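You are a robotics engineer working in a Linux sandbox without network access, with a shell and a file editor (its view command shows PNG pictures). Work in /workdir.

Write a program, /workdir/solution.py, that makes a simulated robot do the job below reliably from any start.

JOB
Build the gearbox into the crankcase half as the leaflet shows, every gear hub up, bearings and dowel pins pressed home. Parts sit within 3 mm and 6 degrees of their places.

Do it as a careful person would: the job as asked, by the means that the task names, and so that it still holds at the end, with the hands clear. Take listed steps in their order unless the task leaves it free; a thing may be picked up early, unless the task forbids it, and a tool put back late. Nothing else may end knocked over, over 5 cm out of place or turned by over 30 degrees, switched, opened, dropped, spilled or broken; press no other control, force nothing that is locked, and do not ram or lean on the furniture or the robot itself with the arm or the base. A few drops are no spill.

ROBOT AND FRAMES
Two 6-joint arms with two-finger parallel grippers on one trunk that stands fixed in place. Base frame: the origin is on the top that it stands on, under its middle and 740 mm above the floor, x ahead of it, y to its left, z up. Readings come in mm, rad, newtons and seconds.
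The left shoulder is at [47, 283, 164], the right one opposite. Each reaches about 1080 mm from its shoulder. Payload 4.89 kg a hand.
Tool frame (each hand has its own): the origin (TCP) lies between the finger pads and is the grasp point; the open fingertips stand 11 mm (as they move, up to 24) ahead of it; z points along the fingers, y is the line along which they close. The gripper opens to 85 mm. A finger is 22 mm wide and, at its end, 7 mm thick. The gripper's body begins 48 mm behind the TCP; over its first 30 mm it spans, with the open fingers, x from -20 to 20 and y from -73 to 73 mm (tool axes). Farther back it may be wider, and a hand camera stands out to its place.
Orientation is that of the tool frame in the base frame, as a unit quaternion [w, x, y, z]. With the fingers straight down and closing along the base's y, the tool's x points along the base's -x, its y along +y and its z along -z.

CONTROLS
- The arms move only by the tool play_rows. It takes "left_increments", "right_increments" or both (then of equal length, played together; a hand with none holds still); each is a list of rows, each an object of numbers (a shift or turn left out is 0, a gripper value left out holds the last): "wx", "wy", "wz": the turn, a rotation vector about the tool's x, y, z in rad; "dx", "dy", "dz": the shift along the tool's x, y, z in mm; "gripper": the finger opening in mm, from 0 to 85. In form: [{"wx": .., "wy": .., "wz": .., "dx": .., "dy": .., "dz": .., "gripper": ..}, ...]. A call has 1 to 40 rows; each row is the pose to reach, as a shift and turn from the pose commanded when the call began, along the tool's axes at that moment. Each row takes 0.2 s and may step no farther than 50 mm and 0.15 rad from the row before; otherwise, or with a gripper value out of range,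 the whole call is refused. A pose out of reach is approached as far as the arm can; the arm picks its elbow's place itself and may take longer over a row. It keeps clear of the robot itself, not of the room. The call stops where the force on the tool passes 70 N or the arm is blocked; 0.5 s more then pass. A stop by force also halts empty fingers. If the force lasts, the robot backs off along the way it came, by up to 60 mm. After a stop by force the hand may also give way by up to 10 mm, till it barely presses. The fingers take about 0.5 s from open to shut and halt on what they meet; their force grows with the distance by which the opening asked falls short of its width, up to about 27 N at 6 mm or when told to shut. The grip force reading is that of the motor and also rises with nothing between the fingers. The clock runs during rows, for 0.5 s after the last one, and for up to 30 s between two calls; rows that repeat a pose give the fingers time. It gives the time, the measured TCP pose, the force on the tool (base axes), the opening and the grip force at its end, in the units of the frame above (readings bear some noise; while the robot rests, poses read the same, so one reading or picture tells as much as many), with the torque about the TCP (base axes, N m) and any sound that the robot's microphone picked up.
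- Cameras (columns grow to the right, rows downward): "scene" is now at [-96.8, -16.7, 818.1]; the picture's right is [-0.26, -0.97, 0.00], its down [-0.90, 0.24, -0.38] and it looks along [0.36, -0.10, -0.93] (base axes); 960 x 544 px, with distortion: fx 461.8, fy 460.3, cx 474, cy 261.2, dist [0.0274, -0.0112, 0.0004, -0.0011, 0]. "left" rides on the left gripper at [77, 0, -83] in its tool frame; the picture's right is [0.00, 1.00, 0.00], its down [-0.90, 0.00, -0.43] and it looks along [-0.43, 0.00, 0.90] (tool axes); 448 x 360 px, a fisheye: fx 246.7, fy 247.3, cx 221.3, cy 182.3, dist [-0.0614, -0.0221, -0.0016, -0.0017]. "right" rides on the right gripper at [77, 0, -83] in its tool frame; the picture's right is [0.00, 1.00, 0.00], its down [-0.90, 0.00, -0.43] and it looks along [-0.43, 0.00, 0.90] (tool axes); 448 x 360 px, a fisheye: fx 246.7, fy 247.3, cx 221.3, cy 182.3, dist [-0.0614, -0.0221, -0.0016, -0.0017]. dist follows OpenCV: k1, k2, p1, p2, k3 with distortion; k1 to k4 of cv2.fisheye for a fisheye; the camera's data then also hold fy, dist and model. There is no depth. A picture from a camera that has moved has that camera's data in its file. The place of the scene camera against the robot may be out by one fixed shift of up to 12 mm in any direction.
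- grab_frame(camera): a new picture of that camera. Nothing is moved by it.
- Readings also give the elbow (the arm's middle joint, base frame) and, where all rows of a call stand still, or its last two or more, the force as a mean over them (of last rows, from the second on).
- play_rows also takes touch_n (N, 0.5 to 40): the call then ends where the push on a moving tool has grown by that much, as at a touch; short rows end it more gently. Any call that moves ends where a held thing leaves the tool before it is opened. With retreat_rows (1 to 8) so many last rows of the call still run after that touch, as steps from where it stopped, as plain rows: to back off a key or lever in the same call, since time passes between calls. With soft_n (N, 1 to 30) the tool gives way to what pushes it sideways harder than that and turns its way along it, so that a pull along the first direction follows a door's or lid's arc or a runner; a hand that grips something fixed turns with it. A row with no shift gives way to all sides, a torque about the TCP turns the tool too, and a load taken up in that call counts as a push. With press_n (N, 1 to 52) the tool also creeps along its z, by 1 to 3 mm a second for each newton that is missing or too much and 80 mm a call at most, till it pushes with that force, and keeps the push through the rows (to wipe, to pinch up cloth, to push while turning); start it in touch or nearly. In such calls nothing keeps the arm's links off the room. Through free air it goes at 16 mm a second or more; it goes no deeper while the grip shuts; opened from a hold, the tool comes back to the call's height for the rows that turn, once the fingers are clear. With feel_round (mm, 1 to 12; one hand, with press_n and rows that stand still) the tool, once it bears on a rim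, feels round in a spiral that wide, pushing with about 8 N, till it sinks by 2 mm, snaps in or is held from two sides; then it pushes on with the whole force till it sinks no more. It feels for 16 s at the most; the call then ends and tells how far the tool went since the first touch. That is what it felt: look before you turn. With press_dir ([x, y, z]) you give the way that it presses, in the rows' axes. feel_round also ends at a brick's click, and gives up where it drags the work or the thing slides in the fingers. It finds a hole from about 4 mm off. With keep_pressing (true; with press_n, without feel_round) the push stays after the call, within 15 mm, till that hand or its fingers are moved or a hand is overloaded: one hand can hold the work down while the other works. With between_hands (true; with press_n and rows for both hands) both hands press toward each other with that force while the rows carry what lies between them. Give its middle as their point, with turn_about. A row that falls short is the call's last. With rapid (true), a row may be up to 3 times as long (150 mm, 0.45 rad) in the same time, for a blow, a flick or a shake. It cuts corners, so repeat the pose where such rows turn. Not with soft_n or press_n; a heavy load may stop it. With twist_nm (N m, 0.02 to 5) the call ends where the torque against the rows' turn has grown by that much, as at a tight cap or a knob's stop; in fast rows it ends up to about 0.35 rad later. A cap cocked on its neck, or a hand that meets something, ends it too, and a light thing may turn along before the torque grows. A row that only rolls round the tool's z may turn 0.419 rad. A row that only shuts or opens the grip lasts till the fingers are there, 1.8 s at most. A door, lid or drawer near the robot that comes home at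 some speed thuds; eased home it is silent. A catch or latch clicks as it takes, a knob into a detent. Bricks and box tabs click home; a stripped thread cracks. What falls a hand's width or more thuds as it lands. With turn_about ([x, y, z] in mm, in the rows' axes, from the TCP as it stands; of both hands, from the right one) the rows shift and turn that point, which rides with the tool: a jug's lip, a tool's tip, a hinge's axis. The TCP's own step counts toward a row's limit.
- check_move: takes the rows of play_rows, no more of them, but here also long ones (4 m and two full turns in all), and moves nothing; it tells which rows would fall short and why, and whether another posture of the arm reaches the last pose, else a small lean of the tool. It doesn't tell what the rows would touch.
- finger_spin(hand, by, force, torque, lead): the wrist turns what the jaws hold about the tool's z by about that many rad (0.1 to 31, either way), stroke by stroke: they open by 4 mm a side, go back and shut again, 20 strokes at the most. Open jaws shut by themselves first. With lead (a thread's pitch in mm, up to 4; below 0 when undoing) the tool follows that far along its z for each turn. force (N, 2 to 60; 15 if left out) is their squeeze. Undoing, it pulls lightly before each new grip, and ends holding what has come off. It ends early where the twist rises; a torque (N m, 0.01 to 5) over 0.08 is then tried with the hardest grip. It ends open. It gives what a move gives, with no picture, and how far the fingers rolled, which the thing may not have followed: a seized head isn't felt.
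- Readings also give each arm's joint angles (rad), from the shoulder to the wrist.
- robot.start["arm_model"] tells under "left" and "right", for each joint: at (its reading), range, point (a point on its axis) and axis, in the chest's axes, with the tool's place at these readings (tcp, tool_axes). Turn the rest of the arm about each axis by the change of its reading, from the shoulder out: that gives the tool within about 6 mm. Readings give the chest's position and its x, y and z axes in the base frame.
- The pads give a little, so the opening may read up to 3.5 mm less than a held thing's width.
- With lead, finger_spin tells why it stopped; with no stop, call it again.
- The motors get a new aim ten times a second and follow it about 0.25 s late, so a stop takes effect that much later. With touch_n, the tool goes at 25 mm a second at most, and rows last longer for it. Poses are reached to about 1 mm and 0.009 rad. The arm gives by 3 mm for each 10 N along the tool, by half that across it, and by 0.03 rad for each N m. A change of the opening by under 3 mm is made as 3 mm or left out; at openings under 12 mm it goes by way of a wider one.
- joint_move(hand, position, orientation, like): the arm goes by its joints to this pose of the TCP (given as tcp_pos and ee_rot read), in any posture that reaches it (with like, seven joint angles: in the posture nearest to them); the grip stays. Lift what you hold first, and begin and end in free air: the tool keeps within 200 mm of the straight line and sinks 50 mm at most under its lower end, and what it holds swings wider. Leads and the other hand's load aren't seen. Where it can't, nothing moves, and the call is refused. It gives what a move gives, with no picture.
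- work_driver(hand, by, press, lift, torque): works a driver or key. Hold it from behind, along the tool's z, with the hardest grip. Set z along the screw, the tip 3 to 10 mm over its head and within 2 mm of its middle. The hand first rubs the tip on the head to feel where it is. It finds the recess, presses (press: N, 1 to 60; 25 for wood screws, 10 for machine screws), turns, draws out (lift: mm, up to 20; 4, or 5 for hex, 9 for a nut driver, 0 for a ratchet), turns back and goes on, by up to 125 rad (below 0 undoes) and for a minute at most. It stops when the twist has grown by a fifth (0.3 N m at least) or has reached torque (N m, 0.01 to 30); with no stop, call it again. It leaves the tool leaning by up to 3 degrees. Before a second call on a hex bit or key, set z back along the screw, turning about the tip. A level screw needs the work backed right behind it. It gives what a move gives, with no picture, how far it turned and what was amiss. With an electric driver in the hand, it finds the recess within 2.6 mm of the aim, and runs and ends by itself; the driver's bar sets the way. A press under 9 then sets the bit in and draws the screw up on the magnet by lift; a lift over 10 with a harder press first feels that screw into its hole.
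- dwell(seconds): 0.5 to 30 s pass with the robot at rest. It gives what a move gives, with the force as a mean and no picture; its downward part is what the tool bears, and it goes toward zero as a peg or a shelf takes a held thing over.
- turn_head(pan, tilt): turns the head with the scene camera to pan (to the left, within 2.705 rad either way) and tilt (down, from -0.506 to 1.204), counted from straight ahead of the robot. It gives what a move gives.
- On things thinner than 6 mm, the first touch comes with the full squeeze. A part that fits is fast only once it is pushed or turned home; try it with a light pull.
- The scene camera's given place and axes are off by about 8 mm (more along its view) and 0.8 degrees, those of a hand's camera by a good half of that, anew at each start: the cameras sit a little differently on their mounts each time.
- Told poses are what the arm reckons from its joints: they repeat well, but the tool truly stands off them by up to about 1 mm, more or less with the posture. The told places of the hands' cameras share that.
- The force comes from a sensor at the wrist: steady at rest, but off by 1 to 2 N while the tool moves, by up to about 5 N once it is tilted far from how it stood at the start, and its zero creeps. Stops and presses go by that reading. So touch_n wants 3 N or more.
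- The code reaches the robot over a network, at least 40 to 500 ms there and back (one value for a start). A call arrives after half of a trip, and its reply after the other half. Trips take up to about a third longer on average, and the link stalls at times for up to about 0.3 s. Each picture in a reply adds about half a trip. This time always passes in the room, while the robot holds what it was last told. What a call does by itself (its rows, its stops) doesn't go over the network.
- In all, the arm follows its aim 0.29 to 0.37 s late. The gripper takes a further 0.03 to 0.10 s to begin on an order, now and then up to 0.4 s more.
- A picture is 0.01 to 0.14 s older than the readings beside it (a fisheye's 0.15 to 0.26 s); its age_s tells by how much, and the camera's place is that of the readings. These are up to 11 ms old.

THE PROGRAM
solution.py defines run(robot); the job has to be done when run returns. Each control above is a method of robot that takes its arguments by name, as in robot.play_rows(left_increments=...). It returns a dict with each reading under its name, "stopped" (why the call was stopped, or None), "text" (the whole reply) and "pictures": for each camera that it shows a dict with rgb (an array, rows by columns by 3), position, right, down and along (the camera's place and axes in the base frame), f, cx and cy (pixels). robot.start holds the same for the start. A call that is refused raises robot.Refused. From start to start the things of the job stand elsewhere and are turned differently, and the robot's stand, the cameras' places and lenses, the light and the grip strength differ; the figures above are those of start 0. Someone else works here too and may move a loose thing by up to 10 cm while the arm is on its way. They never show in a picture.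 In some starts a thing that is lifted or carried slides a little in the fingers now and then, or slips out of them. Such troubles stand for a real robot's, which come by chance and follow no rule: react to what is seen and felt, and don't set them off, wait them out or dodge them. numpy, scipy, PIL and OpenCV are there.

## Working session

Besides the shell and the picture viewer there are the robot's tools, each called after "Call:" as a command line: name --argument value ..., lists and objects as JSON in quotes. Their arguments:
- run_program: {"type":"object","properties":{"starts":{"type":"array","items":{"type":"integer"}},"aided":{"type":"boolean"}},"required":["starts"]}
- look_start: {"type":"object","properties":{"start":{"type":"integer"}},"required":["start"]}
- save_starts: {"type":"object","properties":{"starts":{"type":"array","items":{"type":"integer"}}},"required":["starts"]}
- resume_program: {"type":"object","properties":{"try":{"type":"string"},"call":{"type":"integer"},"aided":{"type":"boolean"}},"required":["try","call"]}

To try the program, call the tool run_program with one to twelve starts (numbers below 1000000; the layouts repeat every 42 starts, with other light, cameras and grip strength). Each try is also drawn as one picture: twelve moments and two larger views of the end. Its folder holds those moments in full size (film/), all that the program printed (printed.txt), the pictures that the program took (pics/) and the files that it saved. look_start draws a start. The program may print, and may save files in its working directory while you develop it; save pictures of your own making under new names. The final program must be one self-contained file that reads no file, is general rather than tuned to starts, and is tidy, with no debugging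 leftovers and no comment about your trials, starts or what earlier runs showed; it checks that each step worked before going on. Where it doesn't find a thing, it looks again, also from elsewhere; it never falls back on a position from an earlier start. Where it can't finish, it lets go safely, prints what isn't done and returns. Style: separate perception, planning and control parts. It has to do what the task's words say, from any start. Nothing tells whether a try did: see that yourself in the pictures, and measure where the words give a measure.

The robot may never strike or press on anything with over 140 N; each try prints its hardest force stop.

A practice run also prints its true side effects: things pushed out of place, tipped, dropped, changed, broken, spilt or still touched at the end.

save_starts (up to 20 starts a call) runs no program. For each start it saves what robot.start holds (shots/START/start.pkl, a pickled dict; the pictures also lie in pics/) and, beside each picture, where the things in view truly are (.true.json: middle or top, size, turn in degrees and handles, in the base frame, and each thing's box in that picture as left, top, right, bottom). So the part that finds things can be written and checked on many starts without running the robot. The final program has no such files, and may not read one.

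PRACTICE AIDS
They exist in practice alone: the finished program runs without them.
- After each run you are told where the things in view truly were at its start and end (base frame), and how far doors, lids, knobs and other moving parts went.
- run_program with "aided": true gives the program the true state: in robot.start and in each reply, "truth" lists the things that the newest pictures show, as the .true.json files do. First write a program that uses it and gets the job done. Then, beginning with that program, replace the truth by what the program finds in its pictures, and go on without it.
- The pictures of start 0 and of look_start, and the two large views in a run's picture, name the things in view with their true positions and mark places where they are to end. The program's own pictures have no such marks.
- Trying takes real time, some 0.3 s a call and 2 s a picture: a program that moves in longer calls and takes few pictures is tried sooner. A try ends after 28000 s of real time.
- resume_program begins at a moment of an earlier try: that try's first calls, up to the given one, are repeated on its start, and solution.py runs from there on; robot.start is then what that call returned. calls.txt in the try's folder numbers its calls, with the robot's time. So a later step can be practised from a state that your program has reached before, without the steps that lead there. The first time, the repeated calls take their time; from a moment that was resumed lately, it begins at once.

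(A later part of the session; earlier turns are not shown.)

Call:
run_program --starts '[112,113,114,115,116,117,118,119,120,121,122,123]' --aided true

```text
start 112: the program ran to its end; ended at 1388 s after 619 calls; force stops 0; side effects: none; picture: runs/031_start112/film.png
truly, at the start (base frame, mm): smallest black gear middle [86.0, 137.0, 9.0], turned -148.0 degrees; largest silver gear middle [285.0, -365.0, 9.0], turned 158.0 degrees; small black gear middle [312.0, 301.0, 9.0], turned -172.0 degrees; large silver gear middle [88.0, -127.0, 9.0], turned -115.0 degrees; large black gear middle [4.0, 244.0, 9.0], turned 117.0 degrees; small silver gear middle [51.0, -233.0, 9.0], turned -106.0 degrees; largest black gear middle [473.0, 302.0, 9.0], turned 145.0 degrees; smallest silver gear middle [311.0, -179.0, 9.0], turned -57.0 degrees; wide shift fork middle [220.0, -226.0, 8.0], turned -143.0 degrees; narrow shift fork middle [371.0, -1.0, 8.0], turned -126.0 degrees; shift drum middle [81.0, 32.0, 35.0], turned 3.0 degrees; small ball bearing middle [278.0, 167.0, 5.0], turned -7.0 degrees; large ball bearing middle [436.0, -300.0, 6.0], turned 29.0 degrees; dowel pin middle [319.0, 214.0, 5.0], turned -75.0 degrees; dowel pin middle [285.0, 384.0, 5.0], turned 34.0 degrees; gearbox leaflet middle [538.0, -6.0, 133.0], turned -90.0 degrees
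truly, at the end (base frame, mm): largest silver gear middle [205.0, -18.0, 35.0], turned -126.0 degrees; small black gear middle [205.0, 34.0, 52.0], turned -28.0 degrees; large silver gear middle [205.0, -18.0, 52.0], turned -45.0 degrees; large black gear middle [205.0, 34.0, 69.0], turned 156.0 degrees; small silver gear middle [205.0, -18.0, 69.0], turned 44.0 degrees; largest black gear middle [205.0, 34.0, 86.0], turned 14.0 degrees; smallest silver gear middle [205.0, -18.0, 86.0], turned 13.0 degrees; wide shift fork middle [230.0, -4.0, 61.0], turned -150.0 degrees; narrow shift fork middle [231.0, 20.0, 78.0], turned 150.0 degrees; shift drum middle [280.0, 8.0, 58.0], turned -31.0 degrees; small ball bearing middle [205.0, 34.0, 100.0], turned -15.0 degrees; large ball bearing middle [205.0, -18.0, 101.0], turned 99.0 degrees; dowel pin middle [205.0, -83.0, 50.0], turned 58.0 degrees; dowel pin middle [205.0, 91.0, 50.0], turned 51.0 degrees

start 113: the program ran to its end; ended at 572 s after 211 calls; force stops 0; side effects: none; picture: runs/031_start113/film.png
truly, at the start (base frame, mm): smallest black gear middle [65.0, 257.0, 9.0], turned -23.0 degrees; largest silver gear middle [389.0, -520.0, 9.0], turned -176.0 degrees; small black gear middle [240.0, -261.0, 9.0], turned 7.0 degrees; large silver gear middle [328.0, -353.0, 9.0], turned 85.0 degrees; large black gear middle [291.0, 138.0, 9.0], turned -64.0 degrees; small silver gear middle [450.0, -355.0, 9.0], turned 155.0 degrees; largest black gear middle [395.0, 220.0, 9.0], turned -4.0 degrees; smallest silver gear middle [325.0, 35.0, 9.0], turned -174.0 degrees; wide shift fork middle [231.0, -370.0, 8.0], turned 165.0 degrees; narrow shift fork middle [380.0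, -83.0, 8.0], turned -113.0 degrees; shift drum middle [188.0, 77.0, 35.0], turned -167.0 degrees; small ball bearing middle [86.0, -6.0, 5.0], turned -114.0 degrees; large ball bearing middle [351.0, -186.0, 6.0], turned 15.0 degrees; dowel pin middle [277.0, 259.0, 5.0], turned 32.0 degrees; dowel pin middle [227.0, 240.0, 5.0], turned -75.0 degrees; gearbox leaflet middle [536.0, -68.0, 133.0], turned -88.0 degrees
truly, at the end (base frame, mm): smallest black gear middle [340.0, 69.0, 12.0], turned -120.0 degrees; largest silver gear middle [389.0, -520.0, 9.0], turned -176.0 degrees; small black gear middle [240.0, -261.0, 9.0], turned 7.0 degrees; large silver gear middle [328.0, -353.0, 9.0], turned 85.0 degrees; large black gear middle [291.0, 138.0, 9.0], turned -64.0 degrees; small silver gear middle [450.0, -355.0, 9.0], turned 155.0 degrees; largest black gear middle [395.0, 220.0, 9.0], turned -4.0 degrees; smallest silver gear middle [325.0, 34.0, 9.0], turned -175.0 degrees; wide shift fork middle [231.0, -370.0, 8.0], turned 165.0 degrees; narrow shift fork middle [380.0, -83.0, 8.0], turned -113.0 degrees; shift drum middle [188.0, 77.0, 35.0], turned -167.0 degrees; small ball bearing middle [86.0, -6.0, 5.0], turned -114.0 degrees; large ball bearing middle [351.0, -186.0, 6.0], turned 15.0 degrees; dowel pin middle [277.0, 259.0, 5.0], turned 32.0 degrees; dowel pin middle [227.0, 240.0, 5.0], turned -75.0 degrees

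start 114: the program ran to its end; ended at 1029 s after 524 calls; force stops 0; side effects: none; picture: runs/031_start114/film.png
truly, at the start (base frame, mm): smallest black gear middle [476.0, 255.0, 9.0], turned -1.0 degrees; largest silver gear middle [340.0, -386.0, 9.0], turned 157.0 degrees; small black gear middle [329.0, 310.0, 9.0], turned -7.0 degrees; large silver gear middle [84.0, -106.0, 9.0], turned 163.0 degrees; large black gear middle [78.0, 227.0, 9.0], turned 31.0 degrees; small silver gear middle [170.0, -366.0, 9.0], turned -153.0 degrees; largest black gear middle [205.0, 207.0, 9.0], turned -101.0 degrees; smallest silver gear middle [189.0, -273.0, 9.0], turned 154.0 degrees; wide shift fork middle [358.0, -75.0, 8.0], turned 152.0 degrees; narrow shift fork middle [385.0, 52.0, 8.0], turned 103.0 degrees; shift drum middle [366.0, -151.0, 35.0], turned -102.0 degrees; small ball bearing middle [303.0, 123.0, 5.0], turned 17.0 degrees; large ball bearing middle [197.0, -195.0, 6.0], turned -44.0 degrees; dowel pin middle [298.0, 387.0, 5.0], turned 114.0 degrees; dowel pin middle [438.0, 370.0, 5.0], turned 125.0 degrees; gearbox leaflet middle [553.0, -40.0, 133.0], turned -90.0 degrees
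truly, at the end (base frame, mm): smallest black gear middle [205.0, 34.0, 35.0], turned 38.0 degrees; largest silver gear middle [205.0, -18.0, 35.0], turned -153.0 degrees; small black gear middle [205.0, 34.0, 52.0], turned 83.0 degrees; large silver gear middle [205.0, -18.0, 52.0], turned -116.0 degrees; large black gear middle [205.0, 34.0, 69.0], turned 121.0 degrees; small silver gear middle [205.0, -18.0, 69.0], turned 96.0 degrees; largest black gear middle [205.0, 34.0, 86.0], turned -11.0 degrees; smallest silver gear middle [205.0, -18.0, 86.0], turned -116.0 degrees; wide shift fork middle [230.0, -4.0, 61.0], turned -151.0 degrees; narrow shift fork middle [231.0, 20.0, 78.0], turned 150.0 degrees; shift drum middle [280.0, 8.0, 58.0], turned -142.0 degrees; small ball bearing middle [205.0, 34.0, 100.0], turned 15.0 degrees; large ball bearing middle [205.0, -18.0, 101.0], turned 26.0 degrees; dowel pin middle [205.0, -83.0, 50.0], turned -43.0 degrees; dowel pin middle [205.0, 91.0, 50.0], turned 136.0 degrees

start 115: the program ran to its end; ended at 783 s after 428 calls; force stops 0; side effects: none; picture: runs/031_start115/film.png
truly, at the start (base frame, mm): smallest black gear middle [404.0, 141.0, 9.0], turned -22.0 degrees; largest silver gear middle [385.0, -270.0, 9.0], turned -151.0 degrees; small black gear middle [452.0, 353.0, 9.0], turned 113.0 degrees; large silver gear middle [264.0, -45.0, 9.0], turned 82.0 degrees; large black gear middle [329.0, 294.0, 9.0], turned 140.0 degrees; small silver gear middle [126.0, -153.0, 9.0], turned -138.0 degrees; largest black gear middle [355.0, 393.0, 9.0], turned 106.0 degrees; smallest silver gear middle [282.0, -158.0, 9.0], turned -53.0 degrees; wide shift fork middle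 [411.0, 56.0, 8.0], turned -97.0 degrees; narrow shift fork middle [404.0, -86.0, 8.0], turned 126.0 degrees; shift drum middle [224.0, 364.0, 35.0], turned -165.0 degrees; small ball bearing middle [133.0, 262.0, 5.0], turned -72.0 degrees; large ball bearing middle [222.0, -261.0, 6.0], turned 130.0 degrees; dowel pin middle [441.0, 462.0, 5.0], turned -63.0 degrees; dowel pin middle [518.0, 341.0, 5.0], turned 148.0 degrees; gearbox leaflet middle [590.0, 85.0, 133.0], turned -92.0 degrees
truly, at the end (base frame, mm): largest silver gear middle [255.0, 82.0, 35.0], turned -82.0 degrees; small black gear middle [255.0, 134.0, 52.0], turned -158.0 degrees; large silver gear middle [255.0, 82.0, 52.0], turned 144.0 degrees; large black gear middle [255.0, 134.0, 69.0], turned -133.0 degrees; small silver gear middle [255.0, 81.0, 69.0], turned -66.0 degrees; largest black gear middle [255.0, 134.0, 86.0], turned 105.0 degrees; smallest silver gear middle [255.0, 82.0, 86.0], turned 18.0 degrees; narrow shift fork middle [281.0, 120.0, 78.0], turned 150.0 degrees; shift drum middle [330.0, 108.0, 58.0], turned 161.0 degrees; small ball bearing middle [255.0, 134.0, 100.0], turned -73.0 degrees; large ball bearing middle [255.0, 82.0, 101.0], turned -157.0 degrees; dowel pin middle [255.0, 191.0, 50.0], turned 100.0 degrees; dowel pin middle [255.0, 17.0, 50.0], turned -107.0 degrees

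start 116: the program ran to its end; ended at 1144 s after 531 calls; force stops 0; side effects: none; picture: runs/031_start116/film.png
truly, at the start (base frame, mm): smallest black gear middle [403.0, 359.0, 9.0], turned 96.0 degrees; largest silver gear middle [314.0, -337.0, 9.0], turned 164.0 degrees; small black gear middle [401.0, 304.0, 9.0], turned 153.0 degrees; large silver gear middle [208.0, -172.0, 9.0], turned 97.0 degrees; large black gear middle [228.0, 193.0, 9.0], turned 119.0 degrees; small silver gear middle [312.0, -137.0, 9.0], turned 130.0 degrees; largest black gear middle [223.0, 353.0, 9.0], turned 12.0 degrees; smallest silver gear middle [313.0, -236.0, 9.0], turned -106.0 degrees; wide shift fork middle [69.0, -85.0, 8.0], turned -111.0 degrees; narrow shift fork middle [42.0, 133.0, 8.0], turned -62.0 degrees; shift drum middle [373.0, 14.0, 35.0], turned -158.0 degrees; small ball bearing middle [74.0, 45.0, 5.0], turned 21.0 degrees; large ball bearing middle [504.0, -262.0, 6.0], turned -18.0 degrees; dowel pin middle [345.0, 328.0, 5.0], turned -146.0 degrees; dowel pin middle [103.0, 179.0, 5.0], turned 117.0 degrees; gearbox leaflet middle [526.0, 20.0, 133.0], turned -94.0 degrees
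truly, at the end (base frame, mm):

start 117: the program ran to its end; ended at 431 s after 194 calls; force stops 0; side effects: none; picture: runs/031_start117/film.png
truly, at the start (base frame, mm): smallest black gear middle [299.0, -134.0, 9.0], turned -36.0 degrees; largest silver gear middle [300.0, -403.0, 9.0], turned 53.0 degrees; small black gear middle [403.0, 232.0, 9.0], turned 2.0 degrees; large silver gear middle [181.0, -352.0, 9.0], turned -167.0 degrees; large black gear middle [84.0, 62.0, 9.0], turned 172.0 degrees; small silver gear middle [81.0, -96.0, 9.0], turned -80.0 degrees; largest black gear middle [260.0, 242.0, 9.0], turned -51.0 degrees; smallest silver gear middle [384.0, 50.0, 9.0], turned -52.0 degrees; wide shift fork middle [386.0, -270.0, 8.0], turned -154.0 degrees; narrow shift fork middle [440.0, 373.0, 8.0], turned -88.0 degrees; shift drum middle [146.0, 228.0, 35.0], turned 88.0 degrees; small ball bearing middle [205.0, 382.0, 5.0], turned -25.0 degrees; large ball bearing middle [351.0, -48.0, 6.0], turned 136.0 degrees; dowel pin middle [313.0, 71.0, 5.0], turned -110.0 degrees; dowel pin middle [293.0, 138.0, 5.0], turned -113.0 degrees; gearbox leaflet middle [539.0, 27.0, 133.0], turned -89.0 degrees
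truly, at the end (base frame, mm): smallest black gear middle [205.0, 34.0, 35.0], turned 75.0 degrees; largest silver gear middle [240.0, -135.0, 16.0], turned 141.0 degrees; small black gear middle [403.0, 232.0, 9.0], turned 2.0 degrees; large silver gear middle [181.0, -352.0, 9.0], turned -167.0 degrees; large black gear middle [84.0, 62.0, 9.0], turned 172.0 degrees; small silver gear middle [81.0, -96.0, 9.0], turned -80.0 degrees; largest black gear middle [260.0, 242.0, 9.0], turned -51.0 degrees; smallest silver gear middle [384.0, 50.0, 9.0], turned -52.0 degrees; wide shift fork middle [386.0, -270.0, 8.0], turned -154.0 degrees; narrow shift fork middle [440.0, 373.0, 8.0], turned -88.0 degrees; shift drum middle [146.0, 228.0, 35.0], turned 88.0 degrees; small ball bearing middle [205.0, 382.0, 5.0], turned -25.0 degrees; large ball bearing middle [351.0, -48.0, 6.0], turned 136.0 degrees; dowel pin middle [313.0, 71.0, 5.0], turned -110.0 degrees; dowel pin middle [293.0, 138.0, 5.0], turned -113.0 degrees

start 118: the program ran to its end; ended at 999 s after 521 calls; force stops 0; side effects: none; picture: runs/031_start118/film.png
truly, at the start (base frame, mm): smallest black gear middle [75.0, -111.0, 9.0], turned -107.0 degrees; largest silver gear middle [456.0, -483.0, 9.0], turned -157.0 degrees; small black gear middle [257.0, 222.0, 9.0], turned -171.0 degrees; large silver gear middle [78.0, -257.0, 9.0], turned 157.0 degrees; large black gear middle [146.0, 7.0, 9.0], turned 63.0 degrees; small silver gear middle [229.0, -576.0, 9.0], turned -179.0 degrees; largest black gear middle [175.0, 258.0, 9.0], turned -142.0 degrees; smallest silver gear middle [304.0, -376.0, 9.0], turned -4.0 degrees; wide shift fork middle [380.0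, -590.0, 8.0], turned -127.0 degrees; narrow shift fork middle [284.0, -42.0, 8.0], turned 117.0 degrees; shift drum middle [325.0, -289.0, 35.0], turned 9.0 degrees; small ball bearing middle [377.0, -97.0, 5.0], turned -23.0 degrees; large ball bearing middle [378.0, -388.0, 6.0], turned -91.0 degrees; dowel pin middle [303.0, 51.0, 5.0], turned 107.0 degrees; dowel pin middle [130.0, 136.0, 5.0], turned -178.0 degrees; gearbox leaflet middle [542.0, -200.0, 133.0], turned -90.0 degrees
truly, at the end (base frame, mm): smallest black gear middle [205.0, -166.0, 35.0], turned 15.0 degrees; largest silver gear middle [205.0, -218.0, 35.0], turned -115.0 degrees; small black gear middle [205.0, -166.0, 52.0], turned -71.0 degrees; large silver gear middle [205.0, -218.0, 52.0], turned 96.0 degrees; large black gear middle [205.0, -166.0, 69.0], turned 164.0 degrees; small silver gear middle [205.0, -218.0, 69.0], turned 172.0 degrees; largest black gear middle [205.0, -166.0, 86.0], turned -161.0 degrees; smallest silver gear middle [205.0, -218.0, 86.0], turned 146.0 degrees; wide shift fork middle [230.0, -204.0, 61.0], turned -150.0 degrees; narrow shift fork middle [231.0, -180.0, 78.0], turned 150.0 degrees; shift drum middle [280.0, -192.0, 58.0], turned -21.0 degrees; small ball bearing middle [205.0, -166.0, 100.0], turned -54.0 degrees; large ball bearing middle [205.0, -218.0, 101.0], turned -22.0 degrees; dowel pin middle [205.0, -109.0, 50.0], turned 50.0 degrees; dowel pin middle [205.0, -283.0, 50.0], turned -126.0 degrees

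start 119: the program ran to its end; ended at 890 s after 447 calls; force stops 0; side effects: none; picture: runs/031_start119/film.png
truly, at the start (base frame, mm): smallest black gear middle [492.0, 120.0, 9.0], turned 52.0 degrees; largest silver gear middle [426.0, -212.0, 9.0], turned 124.0 degrees; small black gear middle [153.0, 259.0, 9.0], turned -48.0 degrees; large silver gear middle [169.0, 149.0, 9.0], turned -128.0 degrees; large black gear middle [175.0, 392.0, 9.0], turned 94.0 degrees; small silver gear middle [113.0, -79.0, 9.0], turned -91.0 degrees; largest black gear middle [552.0, 524.0, 9.0], turned -96.0 degrees; smallest silver gear middle [306.0, -89.0, 9.0], turned -72.0 degrees; wide shift fork middle [355.0, -2.0, 8.0], turned 62.0 degrees; narrow shift fork middle [494.0, 280.0, 8.0], turned 152.0 degrees; shift drum middle [410.0, 323.0, 35.0], turned 120.0 degrees; small ball bearing middle [484.0, 517.0, 5.0], turned -150.0 degrees; large ball bearing middle [487.0, -29.0, 6.0], turned 13.0 degrees; dowel pin middle [321.0, 594.0, 5.0], turned -63.0 degrees; dowel pin middle [342.0, 438.0, 5.0], turned -55.0 degrees; gearbox leaflet middle [649.0, 206.0, 133.0], turned -90.0 degrees
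truly, at the end (base frame, mm): largest silver gear middle [305.0, 182.0, 35.0], turned 174.0 degrees; large silver gear middle [305.0, 182.0, 52.0], turned -78.0 degrees; large black gear middle [305.0, 234.0, 69.0], turned -30.0 degrees; small silver gear middle [305.0, 182.0, 69.0], turned -20.0 degrees; largest black gear middle [305.0, 235.0, 86.0], turned -66.0 degrees; smallest silver gear middle [305.0, 182.0, 86.0], turned -3.0 degrees; narrow shift fork middle [331.0, 220.0, 78.0], turned 151.0 degrees; shift drum middle [380.0, 209.0, 58.0], turned 100.0 degrees; small ball bearing middle [305.0, 234.0, 100.0], turned -150.0 degrees; large ball bearing middle [305.0, 182.0, 101.0], turned 84.0 degrees; dowel pin middle [305.0, 117.0, 50.0], turned -55.0 degrees

start 120: the program ran to its end; ended at 941 s after 517 calls; force stops 0; side effects: none; picture: runs/031_start120/film.png
truly, at the start (base frame, mm): smallest black gear middle [96.0, 43.0, 9.0], turned -158.0 degrees; largest silver gear middle [340.0, -363.0, 9.0], turned 79.0 degrees; small black gear middle [283.0, 361.0, 9.0], turned 111.0 degrees; large silver gear middle [224.0, -160.0, 9.0], turned 169.0 degrees; large black gear middle [322.0, 142.0, 9.0], turned -39.0 degrees; small silver gear middle [105.0, -260.0, 9.0], turned -11.0 degrees; largest black gear middle [78.0, 145.0, 9.0], turned -74.0 degrees; smallest silver gear middle [372.0, -165.0, 9.0], turned 66.0 degrees; wide shift fork middle [367.0, -51.0, 8.0], turned -106.0 degrees; narrow shift fork middle [233.0, 163.0, 8.0], turned -3.0 degrees; shift drum middle [119.0, -33.0, 35.0], turned 56.0 degrees; small ball bearing middle [349.0, 51.0, 5.0], turned -50.0 degrees; large ball bearing middle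 [330.0, -242.0, 6.0], turned 46.0 degrees; dowel pin middle [300.0, 237.0, 5.0], turned -76.0 degrees; dowel pin middle [347.0, 326.0, 5.0], turned -151.0 degrees; gearbox leaflet middle [540.0, 22.0, 133.0], turned -92.0 degrees
truly, at the end (base frame, mm): smallest black gear middle [205.0, 34.0, 35.0], turned 91.0 degrees; largest silver gear middle [205.0, -18.0, 35.0], turned 137.0 degrees; small black gear middle [205.0, 35.0, 52.0], turned 51.0 degrees; large silver gear middle [205.0, -18.0, 52.0], turned -133.0 degrees; large black gear middle [205.0, 34.0, 69.0], turned 41.0 degrees; small silver gear middle [205.0, -18.0, 69.0], turned -51.0 degrees; largest black gear middle [205.0, 34.0, 86.0], turned 8.0 degrees; smallest silver gear middle [205.0, -18.0, 86.0], turned 126.0 degrees; wide shift fork middle [230.0, -4.0, 61.0], turned -151.0 degrees; narrow shift fork middle [231.0, 20.0, 78.0], turned 150.0 degrees; shift drum middle [280.0, 8.0, 58.0], turned 42.0 degrees; small ball bearing middle [205.0, 34.0, 100.0], turned -31.0 degrees; large ball bearing middle [205.0, -18.0, 101.0], turned 116.0 degrees; dowel pin middle [205.0, 91.0, 50.0], turned 57.0 degrees; dowel pin middle [205.0, -83.0, 50.0], turned -45.0 degrees

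start 121: the program ran to its end; ended at 983 s after 460 calls; force stops 0; side effects: none; picture: runs/031_start121/film.png
truly, at the start (base frame, mm): smallest black gear middle [412.0, 314.0, 9.0], turned -107.0 degrees; largest silver gear middle [349.0, -390.0, 9.0], turned 178.0 degrees; small black gear middle [166.0, 210.0, 9.0], turned 99.0 degrees; large silver gear middle [242.0, -365.0, 9.0], turned 26.0 degrees; large black gear middle [73.0, -94.0, 9.0], turned -72.0 degrees; small silver gear middle [22.0, -204.0, 9.0], turned -29.0 degrees; largest black gear middle [166.0, 120.0, 9.0], turned -132.0 degrees; smallest silver gear middle [244.0, -542.0, 9.0], turned 79.0 degrees; wide shift fork middle [297.0, 113.0, 8.0], turned 33.0 degrees; narrow shift fork middle [333.0, -7.0, 8.0], turned 88.0 degrees; shift drum middle [429.0, 135.0, 35.0], turned -145.0 degrees; small ball bearing middle [329.0, 190.0, 5.0], turned 5.0 degrees; large ball bearing middle [308.0, -249.0, 6.0], turned -17.0 degrees; dowel pin middle [277.0, 345.0, 5.0], turned -7.0 degrees; dowel pin middle [379.0, 134.0, 5.0], turned -161.0 degrees; gearbox leaflet middle [541.0, -172.0, 133.0], turned -90.0 degrees
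truly, at the end (base frame, mm):

start 122: the program ran to its end; ended at 1586 s after 731 calls; force stops 0; side effects: none; picture: runs/031_start122/film.png
truly, at the start (base frame, mm): smallest black gear middle [136.0, 61.0, 9.0], turned -170.0 degrees; largest silver gear middle [351.0, -468.0, 9.0], turned -50.0 degrees; small black gear middle [79.0, -140.0, 9.0], turned 65.0 degrees; large silver gear middle [6.0, -275.0, 9.0], turned 101.0 degrees; large black gear middle [287.0, 297.0, 9.0], turned -127.0 degrees; small silver gear middle [191.0, -419.0, 9.0], turned -164.0 degrees; largest black gear middle [388.0, 192.0, 9.0], turned -42.0 degrees; smallest silver gear middle [370.0, -232.0, 9.0], turned 35.0 degrees; wide shift fork middle [191.0, -298.0, 8.0], turned -102.0 degrees; narrow shift fork middle [382.0, -64.0, 8.0], turned -58.0 degrees; shift drum middle [283.0, 64.0, 35.0], turned 176.0 degrees; small ball bearing middle [12.0, 107.0, 5.0], turned -70.0 degrees; large ball bearing middle [505.0, -384.0, 6.0], turned 89.0 degrees; dowel pin middle [98.0, 119.0, 5.0], turned -66.0 degrees; dowel pin middle [273.0, 196.0, 5.0], turned -20.0 degrees; gearbox leaflet middle [549.0, -122.0, 133.0], turned -89.0 degrees
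truly, at the end (base frame, mm): smallest black gear middle [205.0, -66.0, 35.0], turned 75.0 degrees; largest silver gear middle [205.0, -118.0, 35.0], turned 15.0 degrees; small black gear middle [205.0, -66.0, 52.0], turned -134.0 degrees; large silver gear middle [205.0, -118.0, 52.0], turned -134.0 degrees; large black gear middle [205.0, -65.0, 69.0], turned -18.0 degrees; small silver gear middle [205.0, -118.0, 69.0], turned 68.0 degrees; largest black gear middle [205.0, -65.0, 86.0], turned 67.0 degrees; smallest silver gear middle [205.0, -118.0, 86.0], turned 96.0 degrees; wide shift fork middle [230.0, -104.0, 61.0], turned -150.0 degrees; narrow shift fork middle [231.0, -80.0, 78.0], turned 149.0 degrees; shift drum middle [280.0, -92.0, 58.0], turned 156.0 degrees; small ball bearing middle [205.0, -66.0, 100.0], turned -120.0 degrees; large ball bearing middle [386.0, -471.0, 6.0], turned 86.0 degrees; dowel pin middle [98.0, 119.0, 5.0], turned -66.0 degrees; dowel pin middle [273.0, 196.0, 5.0], turned -20.0 degrees

start 123: the program ran to its end; ended at 1263 s after 591 calls; force stops 0; side effects: none; picture: runs/031_start123/film.png
truly, at the start (base frame, mm): smallest black gear middle [72.0, -32.0, 9.0], turned -109.0 degrees; largest silver gear middle [328.0, -412.0, 9.0], turned -176.0 degrees; small black gear middle [32.0, 100.0, 9.0], turned 76.0 degrees; large silver gear middle [315.0, -262.0, 9.0], turned -50.0 degrees; large black gear middle [132.0, 76.0, 9.0], turned -24.0 degrees; small silver gear middle [179.0, -348.0, 9.0], turned 170.0 degrees; largest black gear middle [252.0, 221.0, 9.0], turned 169.0 degrees; smallest silver gear middle [217.0, -180.0, 9.0], turned 12.0 degrees; wide shift fork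 middle [94.0, -161.0, 8.0], turned -94.0 degrees; narrow shift fork middle [319.0, 146.0, 8.0], turned -18.0 degrees; shift drum middle [397.0, -11.0, 35.0], turned -151.0 degrees; small ball bearing middle [179.0, 158.0, 5.0], turned 139.0 degrees; large ball bearing middle [406.0, -320.0, 6.0], turned -87.0 degrees; dowel pin middle [203.0, 329.0, 5.0], turned 13.0 degrees; dowel pin middle [339.0, 389.0, 5.0], turned -85.0 degrees; gearbox leaflet middle [542.0, 0.0, 133.0], turned -90.0 degrees
truly, at the end (base frame, mm):
```

```bash
cd /workdir; for s in $(seq 112 123); do echo == $s; grep -n "trying again\|VERDICT\|!!STOP\|!!SHORT\|REWORK\|Stopped\|built\|Traceback" runs/031_start$s/log.txt | awk '!/left the tool/ || / w [0-9]\.[0-9] /' | cut -c1-170 | uniq -c -f1; done
```

```text
== 112
      1 109:      [91] r n20 [275.7, -271.3, 66.8] F [0.8, -0.3, -0.7] w 0.0 t 186.7 !!STOP stopped in row 7 (right hand): the held thing left the tool; the commanded pose is now
      1 110:the largest silver gear has slipped out; trying again
      1 132:      [108] r n24 [287.5, -293.3, 66.9] F [0.1, -0.5, -0.2] w 0.0 t 213.5 !!STOP stopped in row 5 (right hand): the held thing left the tool; the commanded pose is no
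      1 133:the largest silver gear has slipped out; trying again
      1 347:the narrow shift fork is not where it was; trying again
      3 455:the shift drum is not where it was; trying again
      1 475:the left arm has no way there; trying again
      2 492:the shift drum is not where it was; trying again
      1 575:      [456] r n4 [277.4, 168.4, 58.7] F [0.5, -0.4, -1.2] w 0.0 t 1108.5 !!STOP stopped in row 4 (right hand): the held thing left the tool; the commanded pose is now
      1 576:the small ball bearing has slipped out; trying again
      1 766:The gearbox is built.
      1 768:VERDICT ['XSbl:unseen']
== 113
      1 63:      [52] r n4 [64.1, 255.4, 58.1] F [-0.2, -0.3, -0.3] w 0.0 t 124.6 !!STOP stopped in row 4 (right hand): the held thing left the tool; the commanded pose is now th
      1 64:the smallest black gear has slipped out; trying again
      1 86:      [69] r n34 [134.4, 74.0, 146.1] F [0.1, -0.1, 0.2] w 0.0 t 163.9 !!STOP stopped in row 31 (right hand): the held thing left the tool; the commanded pose is now t
      1 87:the smallest black gear has slipped out; trying again
      1 132:      [107] r n29 [341.8, 217.2, 58.9] F [-0.2, 0.2, 0.4] w 0.0 t 264.5 !!STOP stopped in row 6 (right hand): the held thing left the tool; the commanded pose is now 
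      1 133:the smallest black gear has slipped out; trying again
      1 154:the grip on the smallest black gear is not right; trying again
      1 169:the smallest black gear lies otherwise than thought; trying again
      1 179:the fingers met something beside the smallest black gear; trying again
      2 188:the smallest black gear lies otherwise than thought; trying again
      1 206:the grip on the smallest black gear is not right; trying again
      2 276:the smallest black gear lies otherwise than thought; trying again
      1 286:Stopped: the smallest black gear could not be fitted.
      1 290:VERDICT ['XSbl:[135.4 135.6 -22.5] 90 -120.0', 'XLsi:[ 184.2 -400.9  -25.5] 0 -176.0', 'smbl:[  35.4 -194.4  -42.5] 0 7.0', 'lasi:[ 123.2 -233.9  -42.5] 0 85.0', 'wis
== 114
      1 141:the grip on the large silver gear is not right; trying again
      1 164:      [133] r n20 [89.7, -113.0, 66.6] F [-0.5, -0.5, 0.0] w 0.0 t 263.8 !!STOP stopped in row 11 (right hand): the held thing left the tool; the commanded pose is no
      1 165:the large silver gear has slipped out; trying again
      1 278:      [226] r n15 [262.4, -374.6, 70.6] F [-0.4, 0.4, 0.2] w 0.0 t 454.6 !!STOP stopped in row 6 (right hand): the held thing left the tool; the commanded pose is now
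      1 279:the small silver gear has slipped out; trying again
      1 632:The gearbox is built.
      1 634:VERDICT ok
== 115
      1 447:      [371] r n11 [264.8, 263.8, 59.9] F [0.3, 1.6, -0.1] w 10.0 t 685.0  !!SHORT row 3 (row 3: the arm would meet the robot's body; short by 6.0 mm and 0.105 rad) 
      1 514:The gearbox is built.
      1 516:VERDICT ['XSbl:unseen', 'wish:unseen']
== 116
      1 624:The gearbox is built.
== 117
      1 60:      [50] r n4 [298.4, -133.6, 58.6] F [0.6, 0.3, -0.2] w 0.0 t 112.6 !!STOP stopped in row 4 (right hand): the held thing left the tool; the commanded pose is now th
      1 61:the smallest black gear has slipped out; trying again
      1 77:the smallest black gear is not where it was; trying again
      1 136:      [110] r n27 [225.8, -64.9, 155.4] F [0.6, -0.3, -0.3] w 0.0 t 227.3 !!STOP stopped in row 26 (right hand): the held thing left the tool; the commanded pose is n
      1 137:the largest silver gear has slipped out; trying again
      3 154:the fingers met something beside the largest silver gear; trying again
      1 252:Stopped: the largest silver gear is not to be found.
      1 258:VERDICT ['XLsi:[  35.2 -116.7  -18.5] 11 141.0', 'smbl:[198.2 197.8 -42.5] 0 2.0', 'lasi:[ -23.8 -333.7  -42.5] 0 -167.0', 'wish:[ 156.1 -266.   -53. ] 0 -154.0', 'la
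== 118
      1 50:      [43] r n11 [-133.2, -122.8, 151.0] F [-0.9, -1.3, -5.4] w 85.1 t 96.7  !!SHORT row 11 (row 11: the arm would meet the robot's body; short by 8.0 mm and 0.035 rad
      1 199:the large silver gear is not where it was; trying again
      1 581:      [474] r n6t3 [130.7, 124.9, 28.6] F [-0.7, -0.5, -2.7] w 28.0 t 921.1 !!STOP stopped in row 6 (right hand): the arm was blocked (forearm on something outside); 
      1 634:The gearbox is built.
      1 636:VERDICT ok
== 119
      1 535:The gearbox is built.
      1 537:VERDICT ['XSbl:unseen', 'smbl:unseen', 'wish:unseen']
== 120
      1 362:      [308] r n19t10 [205.6, 33.4, 142.3] F [0.1, 0.0, 0.0] w 0.0 t 565.9 !!STOP stopped in row 9 (right hand): the held thing left the tool; the commanded pose is no
      1 402:the shift drum is not where it was; trying again
      1 445:      [373] r n22 [186.1, 185.8, 58.7] F [0.6, -0.2, 0.2] w 0.0 t 683.4 !!STOP stopped in row 10 (right hand): the held thing left the tool; the commanded pose is now
      1 446:the small ball bearing has slipped out; trying again
      1 533:      [445] l n27 [233.9, 213.2, 64.8] F [-1.1, 2.0, 0.1] w 0.0 t 814.7 !!STOP stopped in row 16 (left hand): the held thing left the tool; the commanded pose is now 
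      1 534:the dowel pin has slipped out; trying again
      1 618:The gearbox is built.
      1 620:VERDICT ok
== 121
      1 321:the largest black gear is not where it was; trying again
      1 555:The gearbox is built.
== 122
      1 65:      [53] r n32 [182.7, 62.0, 144.9] F [0.5, -0.6, -0.6] w 0.0 t 143.2 !!STOP stopped in row 30 (right hand): the held thing left the tool; the commanded pose is now 
      1 66:the smallest black gear has slipped out; trying again
      1 136:      [109] r n19 [131.6, -102.0, 150.5] F [0.0, -0.6, -0.1] w 0.0 t 271.7 !!STOP stopped in row 11 (right hand): the held thing left the tool; the commanded pose is 
      1 137:the small black gear has slipped out; trying again
      2 608:the large ball bearing does not go into its place; trying again
      1 842:      [727] r n4 [385.2, -470.5, 58.8] F [0.5, 0.2, -0.1] w 0.0 t 1576.4 !!STOP stopped in row 4 (right hand): the held thing left the tool; the commanded pose is now
      1 843:the large ball bearing has slipped out; trying again
      1 845:Stopped: the large ball bearing could not be fitted.
      1 850:VERDICT ['laba:[ 180.9 -353.2  -95. ] 0 86.0', 'dopi:[-106.9  127.3  -45. ] 90 -66.0', 'dopi:[-107.2  301.9  -45. ] 90 -66.0']
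== 123
      1 211:      [176] r n4 [95.3, -139.2, 61.3] F [0.8, 0.2, -0.4] w 0.0 t 428.5 !!STOP stopped in row 4 (right hand): the held thing left the tool; the commanded pose is now t
      1 212:the wide shift fork has slipped out; trying again
      1 344:      [285] l n4 [298.2, 152.6, 62.0] F [-0.2, -0.5, -0.2] w 0.0 t 667.5 !!STOP stopped in row 4 (left hand): the held thing left the tool; the commanded pose is now 
      1 345:the narrow shift fork has slipped out; trying again
      1 584:the dowel pin is not where it was; trying again
      1 700:The gearbox is built.
```

```bash
cd /workdir && for s in 112 114 120 122 123 115 116; do echo == $s; grep "inhand" runs/031_start$s/log.txt; done; grep inhand runs/030_start101/log.txt; sed -n '/large ball bearing: /,$p' runs/031_start122/log.txt | cut -c1-150 | head -130
```

```text
== 112
   inhand [-0.7 -0.2 -0.3] 0 0.0
   inhand [ 0.4  0.4 -0.3] 177 0.0
   inhand [ 0.5 -1.1 -0.1] 180 0.0
== 114
   inhand [-0.  -0.7  0.5] 0 0.0
   inhand [-1.2 -0.2 -0.3] 1 0.0
   inhand [-0.1 -1.2  0.3] 4 0.0
== 120
   inhand [-1.1  0.3  0.3] 0 0.0
   inhand [-0.2  1.4  1. ] 2 0.0
   inhand [0.2 0.3 0.3] 179 0.0
== 122
   inhand [-0.5  0.1 -0.6] 0 0.0
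== 123
   inhand [ 0.   0.4 -0. ] 1 0.0
   inhand [-0.5  0.4 -1.8] 176 0.0
   inhand None None None
== 115
   inhand [-0.1  0.2 -0.5] 0 0.0
   inhand [ 0.2  0.8 -1.4] 176 0.0
   inhand [-0.3 -0.8  0.9] 0 0.0
== 116
   inhand [0.6 0.4 0.1] 0 0.0
   inhand [-0.3  0.7 -0.2] 178 0.0
   inhand None None None
   inhand [-0.6  0.3  0.1] 1 0.0
   inhand [0.5 0.5 0.4] 1 0.0
   inhand [ 0.9 -0.7  0.3] 177 0.0
large ball bearing: right SHIFT cost 14.5 at [ 505.6 -382.8    6. ] drop 0.0 tilt 10 cpu 5 t 947.0
      [410] r n16 [503.5, -384.6, 99.6] F [-0.2, -0.2, 0.0] w 50.0 t 957.0  
      [411] pic right #60
      [412] r n5 [503.9, -384.8, 57.3] F [0.2, 0.0, 0.1] w 50.0 t 959.8  
      [413] pic right #61
      [414] r n1 [505.0, -383.7, 58.5] F [-0.2, -0.1, -0.4] w 50.0 t 961.8  
      [415] r n1 [505.1, -382.9, 59.5] F [0.3, 0.0, -0.2] w 50.0 t 963.1  
   found 0.81 [-0.2 -0.4  0. ] False grasp z 26.8 n 4
      [416] r n6t4 [505.2, -382.9, 30.8] F [0.5, 0.0, 0.6] w 50.0 t 965.4  
      [417] r n3t3 [505.1, -382.9, 27.2] F [0.2, 0.2, 1.0] w 50.0 t 967.1  
      [418] r n2 [505.2, -382.9, 27.2] F [0.2, 0.3, 1.1] w 39.3 t 969.4  
      [419] r n4 [504.9, -382.9, 59.0] F [0.0, 0.2, -1.4] w 39.3 t 971.3  
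      [420] r n7 [383.3, -471.3, 57.2] F [0.5, 0.7, -0.8] w 39.3 t 973.9  
      [421] r n6t4 [384.3, -471.3, 31.5] F [0.2, 0.1, -0.2] w 39.3 t 976.1  
      [422] r n8t3 [384.1, -471.1, 27.1] F [-0.4, -0.2, 0.6] w 39.3 t 978.4 TOUCH 
      [423] r n1 [384.1, -471.1, 27.1] F [-0.3, -0.2, 0.3] w 39.3 t 979.7  
      [424] r n2 [384.2, -471.1, 27.1] F [-0.5, -0.1, 0.2] w 49.1 t 981.4  
      [425] r n6 [384.3, -470.8, 98.6] F [-0.4, -0.1, -0.2] w 49.1 t 983.7  
large ball bearing: right fit cost 0.0 at [ 385.8 -471.2    6. ] drop 0.0 tilt 0 cpu 1 t 983.7
      [426] r n4 [384.9, -471.6, 100.9] F [0.0, -0.4, -0.2] w 49.1 t 986.3  
      [427] pic right #62
      [428] r n5 [383.1, -471.6, 57.7] F [0.4, -0.3, 0.9] w 49.1 t 989.1  
      [429] pic right #63
      [430] r n1 [384.6, -471.7, 57.0] F [0.2, -0.1, 0.0] w 49.1 t 991.1  
      [431] r n1 [384.7, -470.7, 56.8] F [0.2, -0.1, 0.2] w 49.1 t 992.4  
   found 0.79 [ 0.5 -0.8  0. ] False grasp z 25.2 n 4
      [432] r n6t4 [384.7, -470.8, 29.7] F [1.2, -0.8, 0.1] w 49.1 t 994.6  
      [433] r n3t3 [384.8, -470.6, 25.4] F [0.6, 0.0, 0.0] w 49.1 t 996.3  
      [434] r n2 [384.9, -470.7, 25.5] F [0.2, -0.4, -0.2] w 39.3 t 998.7  
      [435] r n4 [384.7, -470.7, 57.6] F [0.2, -0.9, -1.2] w 39.3 t 1000.6  
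      [436] r n36 [205.5, -117.7, 146.5] F [0.3, -0.3, -0.6] w 39.3 t 1010.1  
      [437] r n10t10 [205.4, -117.4, 132.7] F [0.9, -0.6, 0.1] w 38.8 t 1013.1 TOUCH 
      [438] r n2 [205.4, -117.4, 132.7] F [-0.7, -1.5, 5.6] w 38.8 t 1014.6  
      [439] r n1 [205.0, -117.9, 130.2] F [-0.6, -2.5, -0.3] w 38.8 t 1015.9  
      [440] r n2t10 [205.0, -118.0, 130.1] F [-1.2, -2.0, 5.7] w 38.8 t 1017.4  
      [441] r n1 [205.0, -118.0, 129.9] F [-1.5, -2.9, 8.5] w 38.8 t 1018.7  
      [442] r n1 [205.0, -118.0, 129.8] F [-1.5, -2.8, 8.2] w 38.8 t 1020.0  
      [443] r n1t10 [205.0, -118.1, 129.7] F [-1.0, -2.4, 5.9] w 38.8 t 1021.2  
      [444] r n1 [205.0, -118.1, 129.7] F [-0.9, -2.4, 5.9] w 38.8 t 1022.5  
      [445] r n1 [205.0, -118.3, 129.3] F [-0.2, 1.1, 5.0] w 38.8 t 1023.8  
      [446] r n1t10 [205.0, -118.3, 129.3] F [-0.3, 1.0, 4.7] w 38.8 t 1025.1  
      [447] r n1 [205.0, -118.3, 129.2] F [-1.0, 0.6, 7.8] w 38.8 t 1026.4  
      [448] r n1 [205.1, -118.3, 129.1] F [-1.0, 0.5, 7.4] w 38.8 t 1027.7  
      [449] r n1t10 [205.0, -118.3, 129.0] F [2.7, 0.8, 4.2] w 38.8 t 1029.0  
      [450] r n1 [204.9, -118.3, 129.0] F [2.4, 0.1, 7.1] w 38.8 t 1030.3  
      [451] r n1 [205.0, -118.3, 128.9] F [-0.8, 0.6, 7.5] w 38.8 t 1031.6  
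      [452] r n1t10 [205.0, -118.3, 128.9] F [0.4, 2.5, 2.4] w 38.8 t 1032.9  
      [453] r n2 [205.0, -118.4, 128.8] F [-0.8, 0.9, 8.0] w 38.8 t 1034.4  
      [454] r n7t4 [205.1, -118.3, 128.9] F [1.1, 0.5, -5.4] w 38.8 t 1035.8 TOUCH 
      [455] r n7t4 [205.1, -118.3, 129.0] F [-0.1, -0.9, -0.3] w 38.8 t 1037.3 TOUCH 
      [456] r n7t4 [205.1, -118.3, 129.1] F [0.1, -1.1, 0.6] w 38.8 t 1038.7 TOUCH 
      [457] r n7t4 [205.0, -118.3, 129.1] F [1.2, -0.5, -2.5] w 38.8 t 1040.0 TOUCH 
      [458] r n7t4 [205.0, -118.2, 129.2] F [0.4, -0.8, 0.2] w 38.8 t 1041.4 TOUCH 
      [459] r n7t4 [205.0, -118.3, 129.3] F [1.1, 3.2, -0.3] w 38.8 t 1042.9 TOUCH 
      [460] r n7t4 [205.4, -118.4, 130.3] F [1.7, 3.9, -1.6] w 38.8 t 1044.2 TOUCH 
      [461] r n7t4 [205.2, -118.7, 130.8] F [-0.6, 3.9, -1.3] w 38.8 t 1045.7 TOUCH 
      [462] r n7t4 [205.3, -118.4, 130.9] F [0.2, 0.3, -0.6] w 38.8 t 1047.5 TOUCH 
      [463] r n7t4 [205.3, -118.5, 130.1] F [0.5, -0.5, -0.5] w 38.8 t 1049.4 TOUCH 
      [464] r n7t4 [205.1, -118.3, 130.6] F [0.7, -0.8, 0.0] w 38.8 t 1051.0 TOUCH 
      [465] r n7t4 [204.8, -118.3, 130.6] F [1.1, 0.0, -0.1] w 38.8 t 1052.6 TOUCH 
      [466] r n7t4 [204.8, -118.3, 130.4] F [1.5, 0.6, -0.4] w 38.8 t 1054.2 TOUCH 
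      [467] r n7t4 [204.8, -118.3, 130.7] F [1.6, 0.8, -0.5] w 38.8 t 1055.7 TOUCH 
      [468] r n7t4 [204.9, -118.3, 130.4] F [1.0, 0.8, -0.4] w 38.8 t 1057.3 TOUCH 
      [469] r n7t4 [205.0, -118.4, 130.2] F [1.1, 1.4, -0.7] w 38.8 t 1058.9 TOUCH 
      [470] r n7t4 [205.5, -118.6, 130.1] F [-2.7, 4.8, -0.3] w 38.8 t 1060.5 TOUCH 
      [471] r n7t4 [205.4, -118.6, 129.7] F [0.9, 4.3, -1.4] w 38.8 t 1062.6 TOUCH 
      [472] r n2t15 [205.4, -118.7, 129.6] F [-3.3, 3.5, 4.5] w 38.8 t 1064.1  
      [473] r n2 [205.2, -118.4, 129.1] F [-5.3, 1.9, 12.5] w 38.8 t 1065.6  
      [474] r n1 [205.0, -118.4, 128.9] F [0.5, 0.4, 11.5] w 38.8 t 1066.9  
      [475] r n2t15 [205.0, -118.4, 128.8] F [2.7, 2.1, 3.2] w 38.8 t 1068.4  
      [476] r n3 [204.9, -118.4, 128.7] F [1.0, 0.1, 11.8] w 38.8 t 1070.0  
      [477] r n7t4 [205.0, -118.3, 128.6] F [0.8, 1.0, -3.5] w 38.8 t 1071.5 TOUCH 
      [478] r n7t4 [205.0, -118.3, 128.7] F [-0.1, 0.3, -0.8] w 38.8 t 1072.8 TOUCH 
      [479] r n7t4 [204.9, -118.3, 128.8] F [3.4, -0.9, -1.1] w 38.8 t 1074.3 TOUCH 
      [480] r n7t4 [204.9, -118.3, 128.8] F [1.6, -0.4, -2.8] w 38.8 t 1075.6 TOUCH 
      [481] r n7t4 [204.9, -118.2, 128.9] F [0.4, -1.0, -0.3] w 38.8 t 1077.0 TOUCH 
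      [482] r n7t4 [204.9, -118.3, 129.0] F [0.8, 3.3, -0.7] w 38.8 t 1078.5 TOUCH 
      [483] r n7t4 [204.9, -118.3, 129.0] F [0.3, 0.2, -0.1] w 38.8 t 1080.0 TOUCH 
      [484] r n7t4 [204.9, -118.3, 129.0] F [0.7, 0.7, -2.9] w 38.8 t 1081.3 TOUCH 
      [485] r n7t4 [205.0, -118.2, 129.4] F [0.0, -0.7, 0.2] w 38.8 t 1082.6 TOUCH 
      [486] r n7t4 [204.9, -118.2, 129.5] F [0.9, -1.2, -0.6] w 38.8 t 1084.2 TOUCH 
      [487] r n7t4 [204.8, -118.3, 130.8] F [1.5, -1.8, 0.1] w 38.8 t 1085.7 TOUCH 
      [488] r n7t4 [204.8, -118.3, 130.6] F [1.4, -1.0, -0.1] w 38.8 t 1087.3 TOUCH 
      [489] r n7t4 [204.8, -118.3, 130.5] F [2.1, -1.0, -0.8] w 38.8 t 1088.9 TOUCH 
      [490] r n7t4 [205.2, -118.4, 130.0] F [1.2, -0.2, -1.3] w 38.8 t 1090.4 TOUCH 
      [491] r n7t4 [205.3, -118.4, 129.9] F [1.5, 0.3, -0.6] w 38.8 t 1092.0 TOUCH 
      [492] r n7t4 [205.3, -118.5, 129.7] F [1.5, 3.8, -1.2] w 38.8 t 1093.6 TOUCH 
      [493] r n7t4 [205.1, -118.6, 129.7] F [4.3, 3.1, -1.7] w 38.8 t 1095.0 TOUCH 
      [494] r n7t4 [205.0, -118.5, 129.7] F [1.3, -0.3, -0.3] w 38.8 t 1096.6 TOUCH 
      [495] r n3t15 [204.8, -118.6, 128.9] F [-1.3, -2.6, 8.2] w 38.8 t 1098.3  
      [496] r n2 [204.8, -118.6, 128.7] F [-1.7, -3.4, 10.8] w 38.8 t 1099.8  
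      [497] r n7t4 [204.8, -118.6, 128.6] F [-0.1, -0.5, 0.2] w 38.8 t 1101.8 TOUCH 
      [498] r n7t4 [205.0, -118.6, 128.7] F [-3.6, -3.6, 1.5] w 38.8 t 1103.3 TOUCH 
      [499] r n7t4 [205.0, -118.6, 128.7] F [0.2, -1.2, -0.3] w 38.8 t 1104.7 TOUCH 
      [500] r n7t4 [204.9, -118.7, 128.8] F [3.9, 1.7, -1.6] w 38.8 t 1106.1 TOUCH 
      [501] r n7t4 [204.7, -118.6, 129.1] F [0.0, -0.5, 0.6] w 38.8 t 1107.4 TOUCH 
      [502] r n7t4 [205.1, -118.7, 130.1] F [-2.7, 1.3, 0.0] w 38.8 t 1109.0 TOUCH 
      [503] r n7t4 [205.1, -118.9, 130.2] F [-1.9, 4.9, -2.5] w 38.8 t 1110.4 TOUCH 
      [504] r n7t4 [205.2, -118.5, 131.1] F [-2.9, 1.3, 0.5] w 38.8 t 1112.0 TOUCH 
      [505] r n7t4 [205.3, -118.4, 130.7] F [-0.1, -0.8, 0.0] w 38.8 t 1113.6 TOUCH 
      [506] r n7t4 [204.9, -118.2, 130.6] F [3.2, -4.5, 0.5] w 38.8 t 1115.2 TOUCH 
      [507] r n7t4 [204.8, -118.2, 130.4] F [1.2, -0.8, 0.0] w 38.8 t 1116.8 TOUCH 
      [508] r n7t4 [204.7, -118.3, 130.3] F [4.7, 2.7, -1.6] w 38.8 t 1118.5 TOUCH 
      [509] r n7t4 [204.6, -118.4, 130.2] F [1.4, 0.5, -0.5] w 38.8 t 1119.9 TOUCH 
      [510] r n7t4 [204.6, -118.4, 130.0] F [1.1, 1.0, -0.4] w 38.8 t 1121.5 TOUCH 
      [511] r n7t4 [204.9, -118.5, 129.9] F [0.2, 0.8, -0.1] w 38.8 t 1123.1 TOUCH 
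      [512] r n7t4 [205.0, -118.4, 129.7] F [-0.3, -0.1, -0.2] w 38.8 t 1124.8 TOUCH 
      [513] r n7t4 [205.0, -118.4, 129.5] F [-0.3, -0.3, 0.1] w 38.8 t 1126.4 TOUCH 
      [514] r n7t4 [205.0, -118.3, 129.2] F [0.4, -0.6, -0.3] w 38.8 t 1128.3 TOUCH 
the large ball bearing does not go into its place; trying again
      [515] r n3 [204.9, -117.3, 144.4] F [0.0, -0.4, -0.6] w 38.8 t 1130.0  
      [516] r n24 [386.5, -469.1, 57.2] F [0.1, 0.4, -0.3] w 38.8 t 1136.4  
      [517] r n6t4 [386.5, -469.2, 30.1] F [0.5, -0.9, -0.3] w 38.8 t 1138.7  
      [518] r n8t3 [386.7, -469.4, 27.4] F [0.4, -0.2, 0.5] w 38.8 t 1140.8 TOUCH 
      [519] r n1 [386.6, -469.4, 27.4] F [0.2, -0.1, 0.3] w 38.8 t 1142.0  
      [520] r n2 [386.8, -469.4, 27.3] F [0.0, -0.3, 0.5] w 48.8 t 1143.7  
      [521] r n6 [386.1, -469.7, 96.4] F [0.0, -0.2, -0.2] w 48.8 t 1146.0  
large ball bearing: right fit cost 0.0 at [ 385.8 -471.2    6. ] drop 0.0 tilt 0 cpu 1 t 1146.0
      [522] r n5 [385.6, -470.1, 99.9] F [0.1, 0.1, -0.6] w 48.8 t 1148.7  
      [523] pic right #64
      [524] r n5 [387.6, -468.5, 57.3] F [0.7, -0.6, 0.6] w 48.8 t 1151.5  
      [525] pic right #65
      [526] r n1 [386.2, -469.1, 57.6] F [0.7, -0.5, 0.0] w 48.8 t 1153.5  
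      [527] r n1 [387.3, -469.4, 56.2] F [0.5, -0.7, -0.2] w 48.8 t 1154.8  
   found 0.81 [ 0.1 -0.7  0. ] False grasp z 25.2 n 4
      [528] r n6t4 [387.4, -469.5, 28.6] F [0.2, -0.8, 0.8] w 48.8 t 1157.1  
      [529] r n3t3 [387.4, -469.5, 25.0] F [0.1, -0.1, 0.8] w 48.8 t 1158.7  
      [530] r n2 [387.4, -469.4, 25.0] F [0.2, -0.1, 0.8] w 39.6 t 1161.1  
      [531] r n4 [387.1, -469.5, 57.1] F [0.6, 0.0, -0.8] w 39.6 t 1163.0  
      [532] r n33 [205.5, -116.9, 146.2] F [0.1, -0.4, 0.1] w 39.6 t 1172.0  
```

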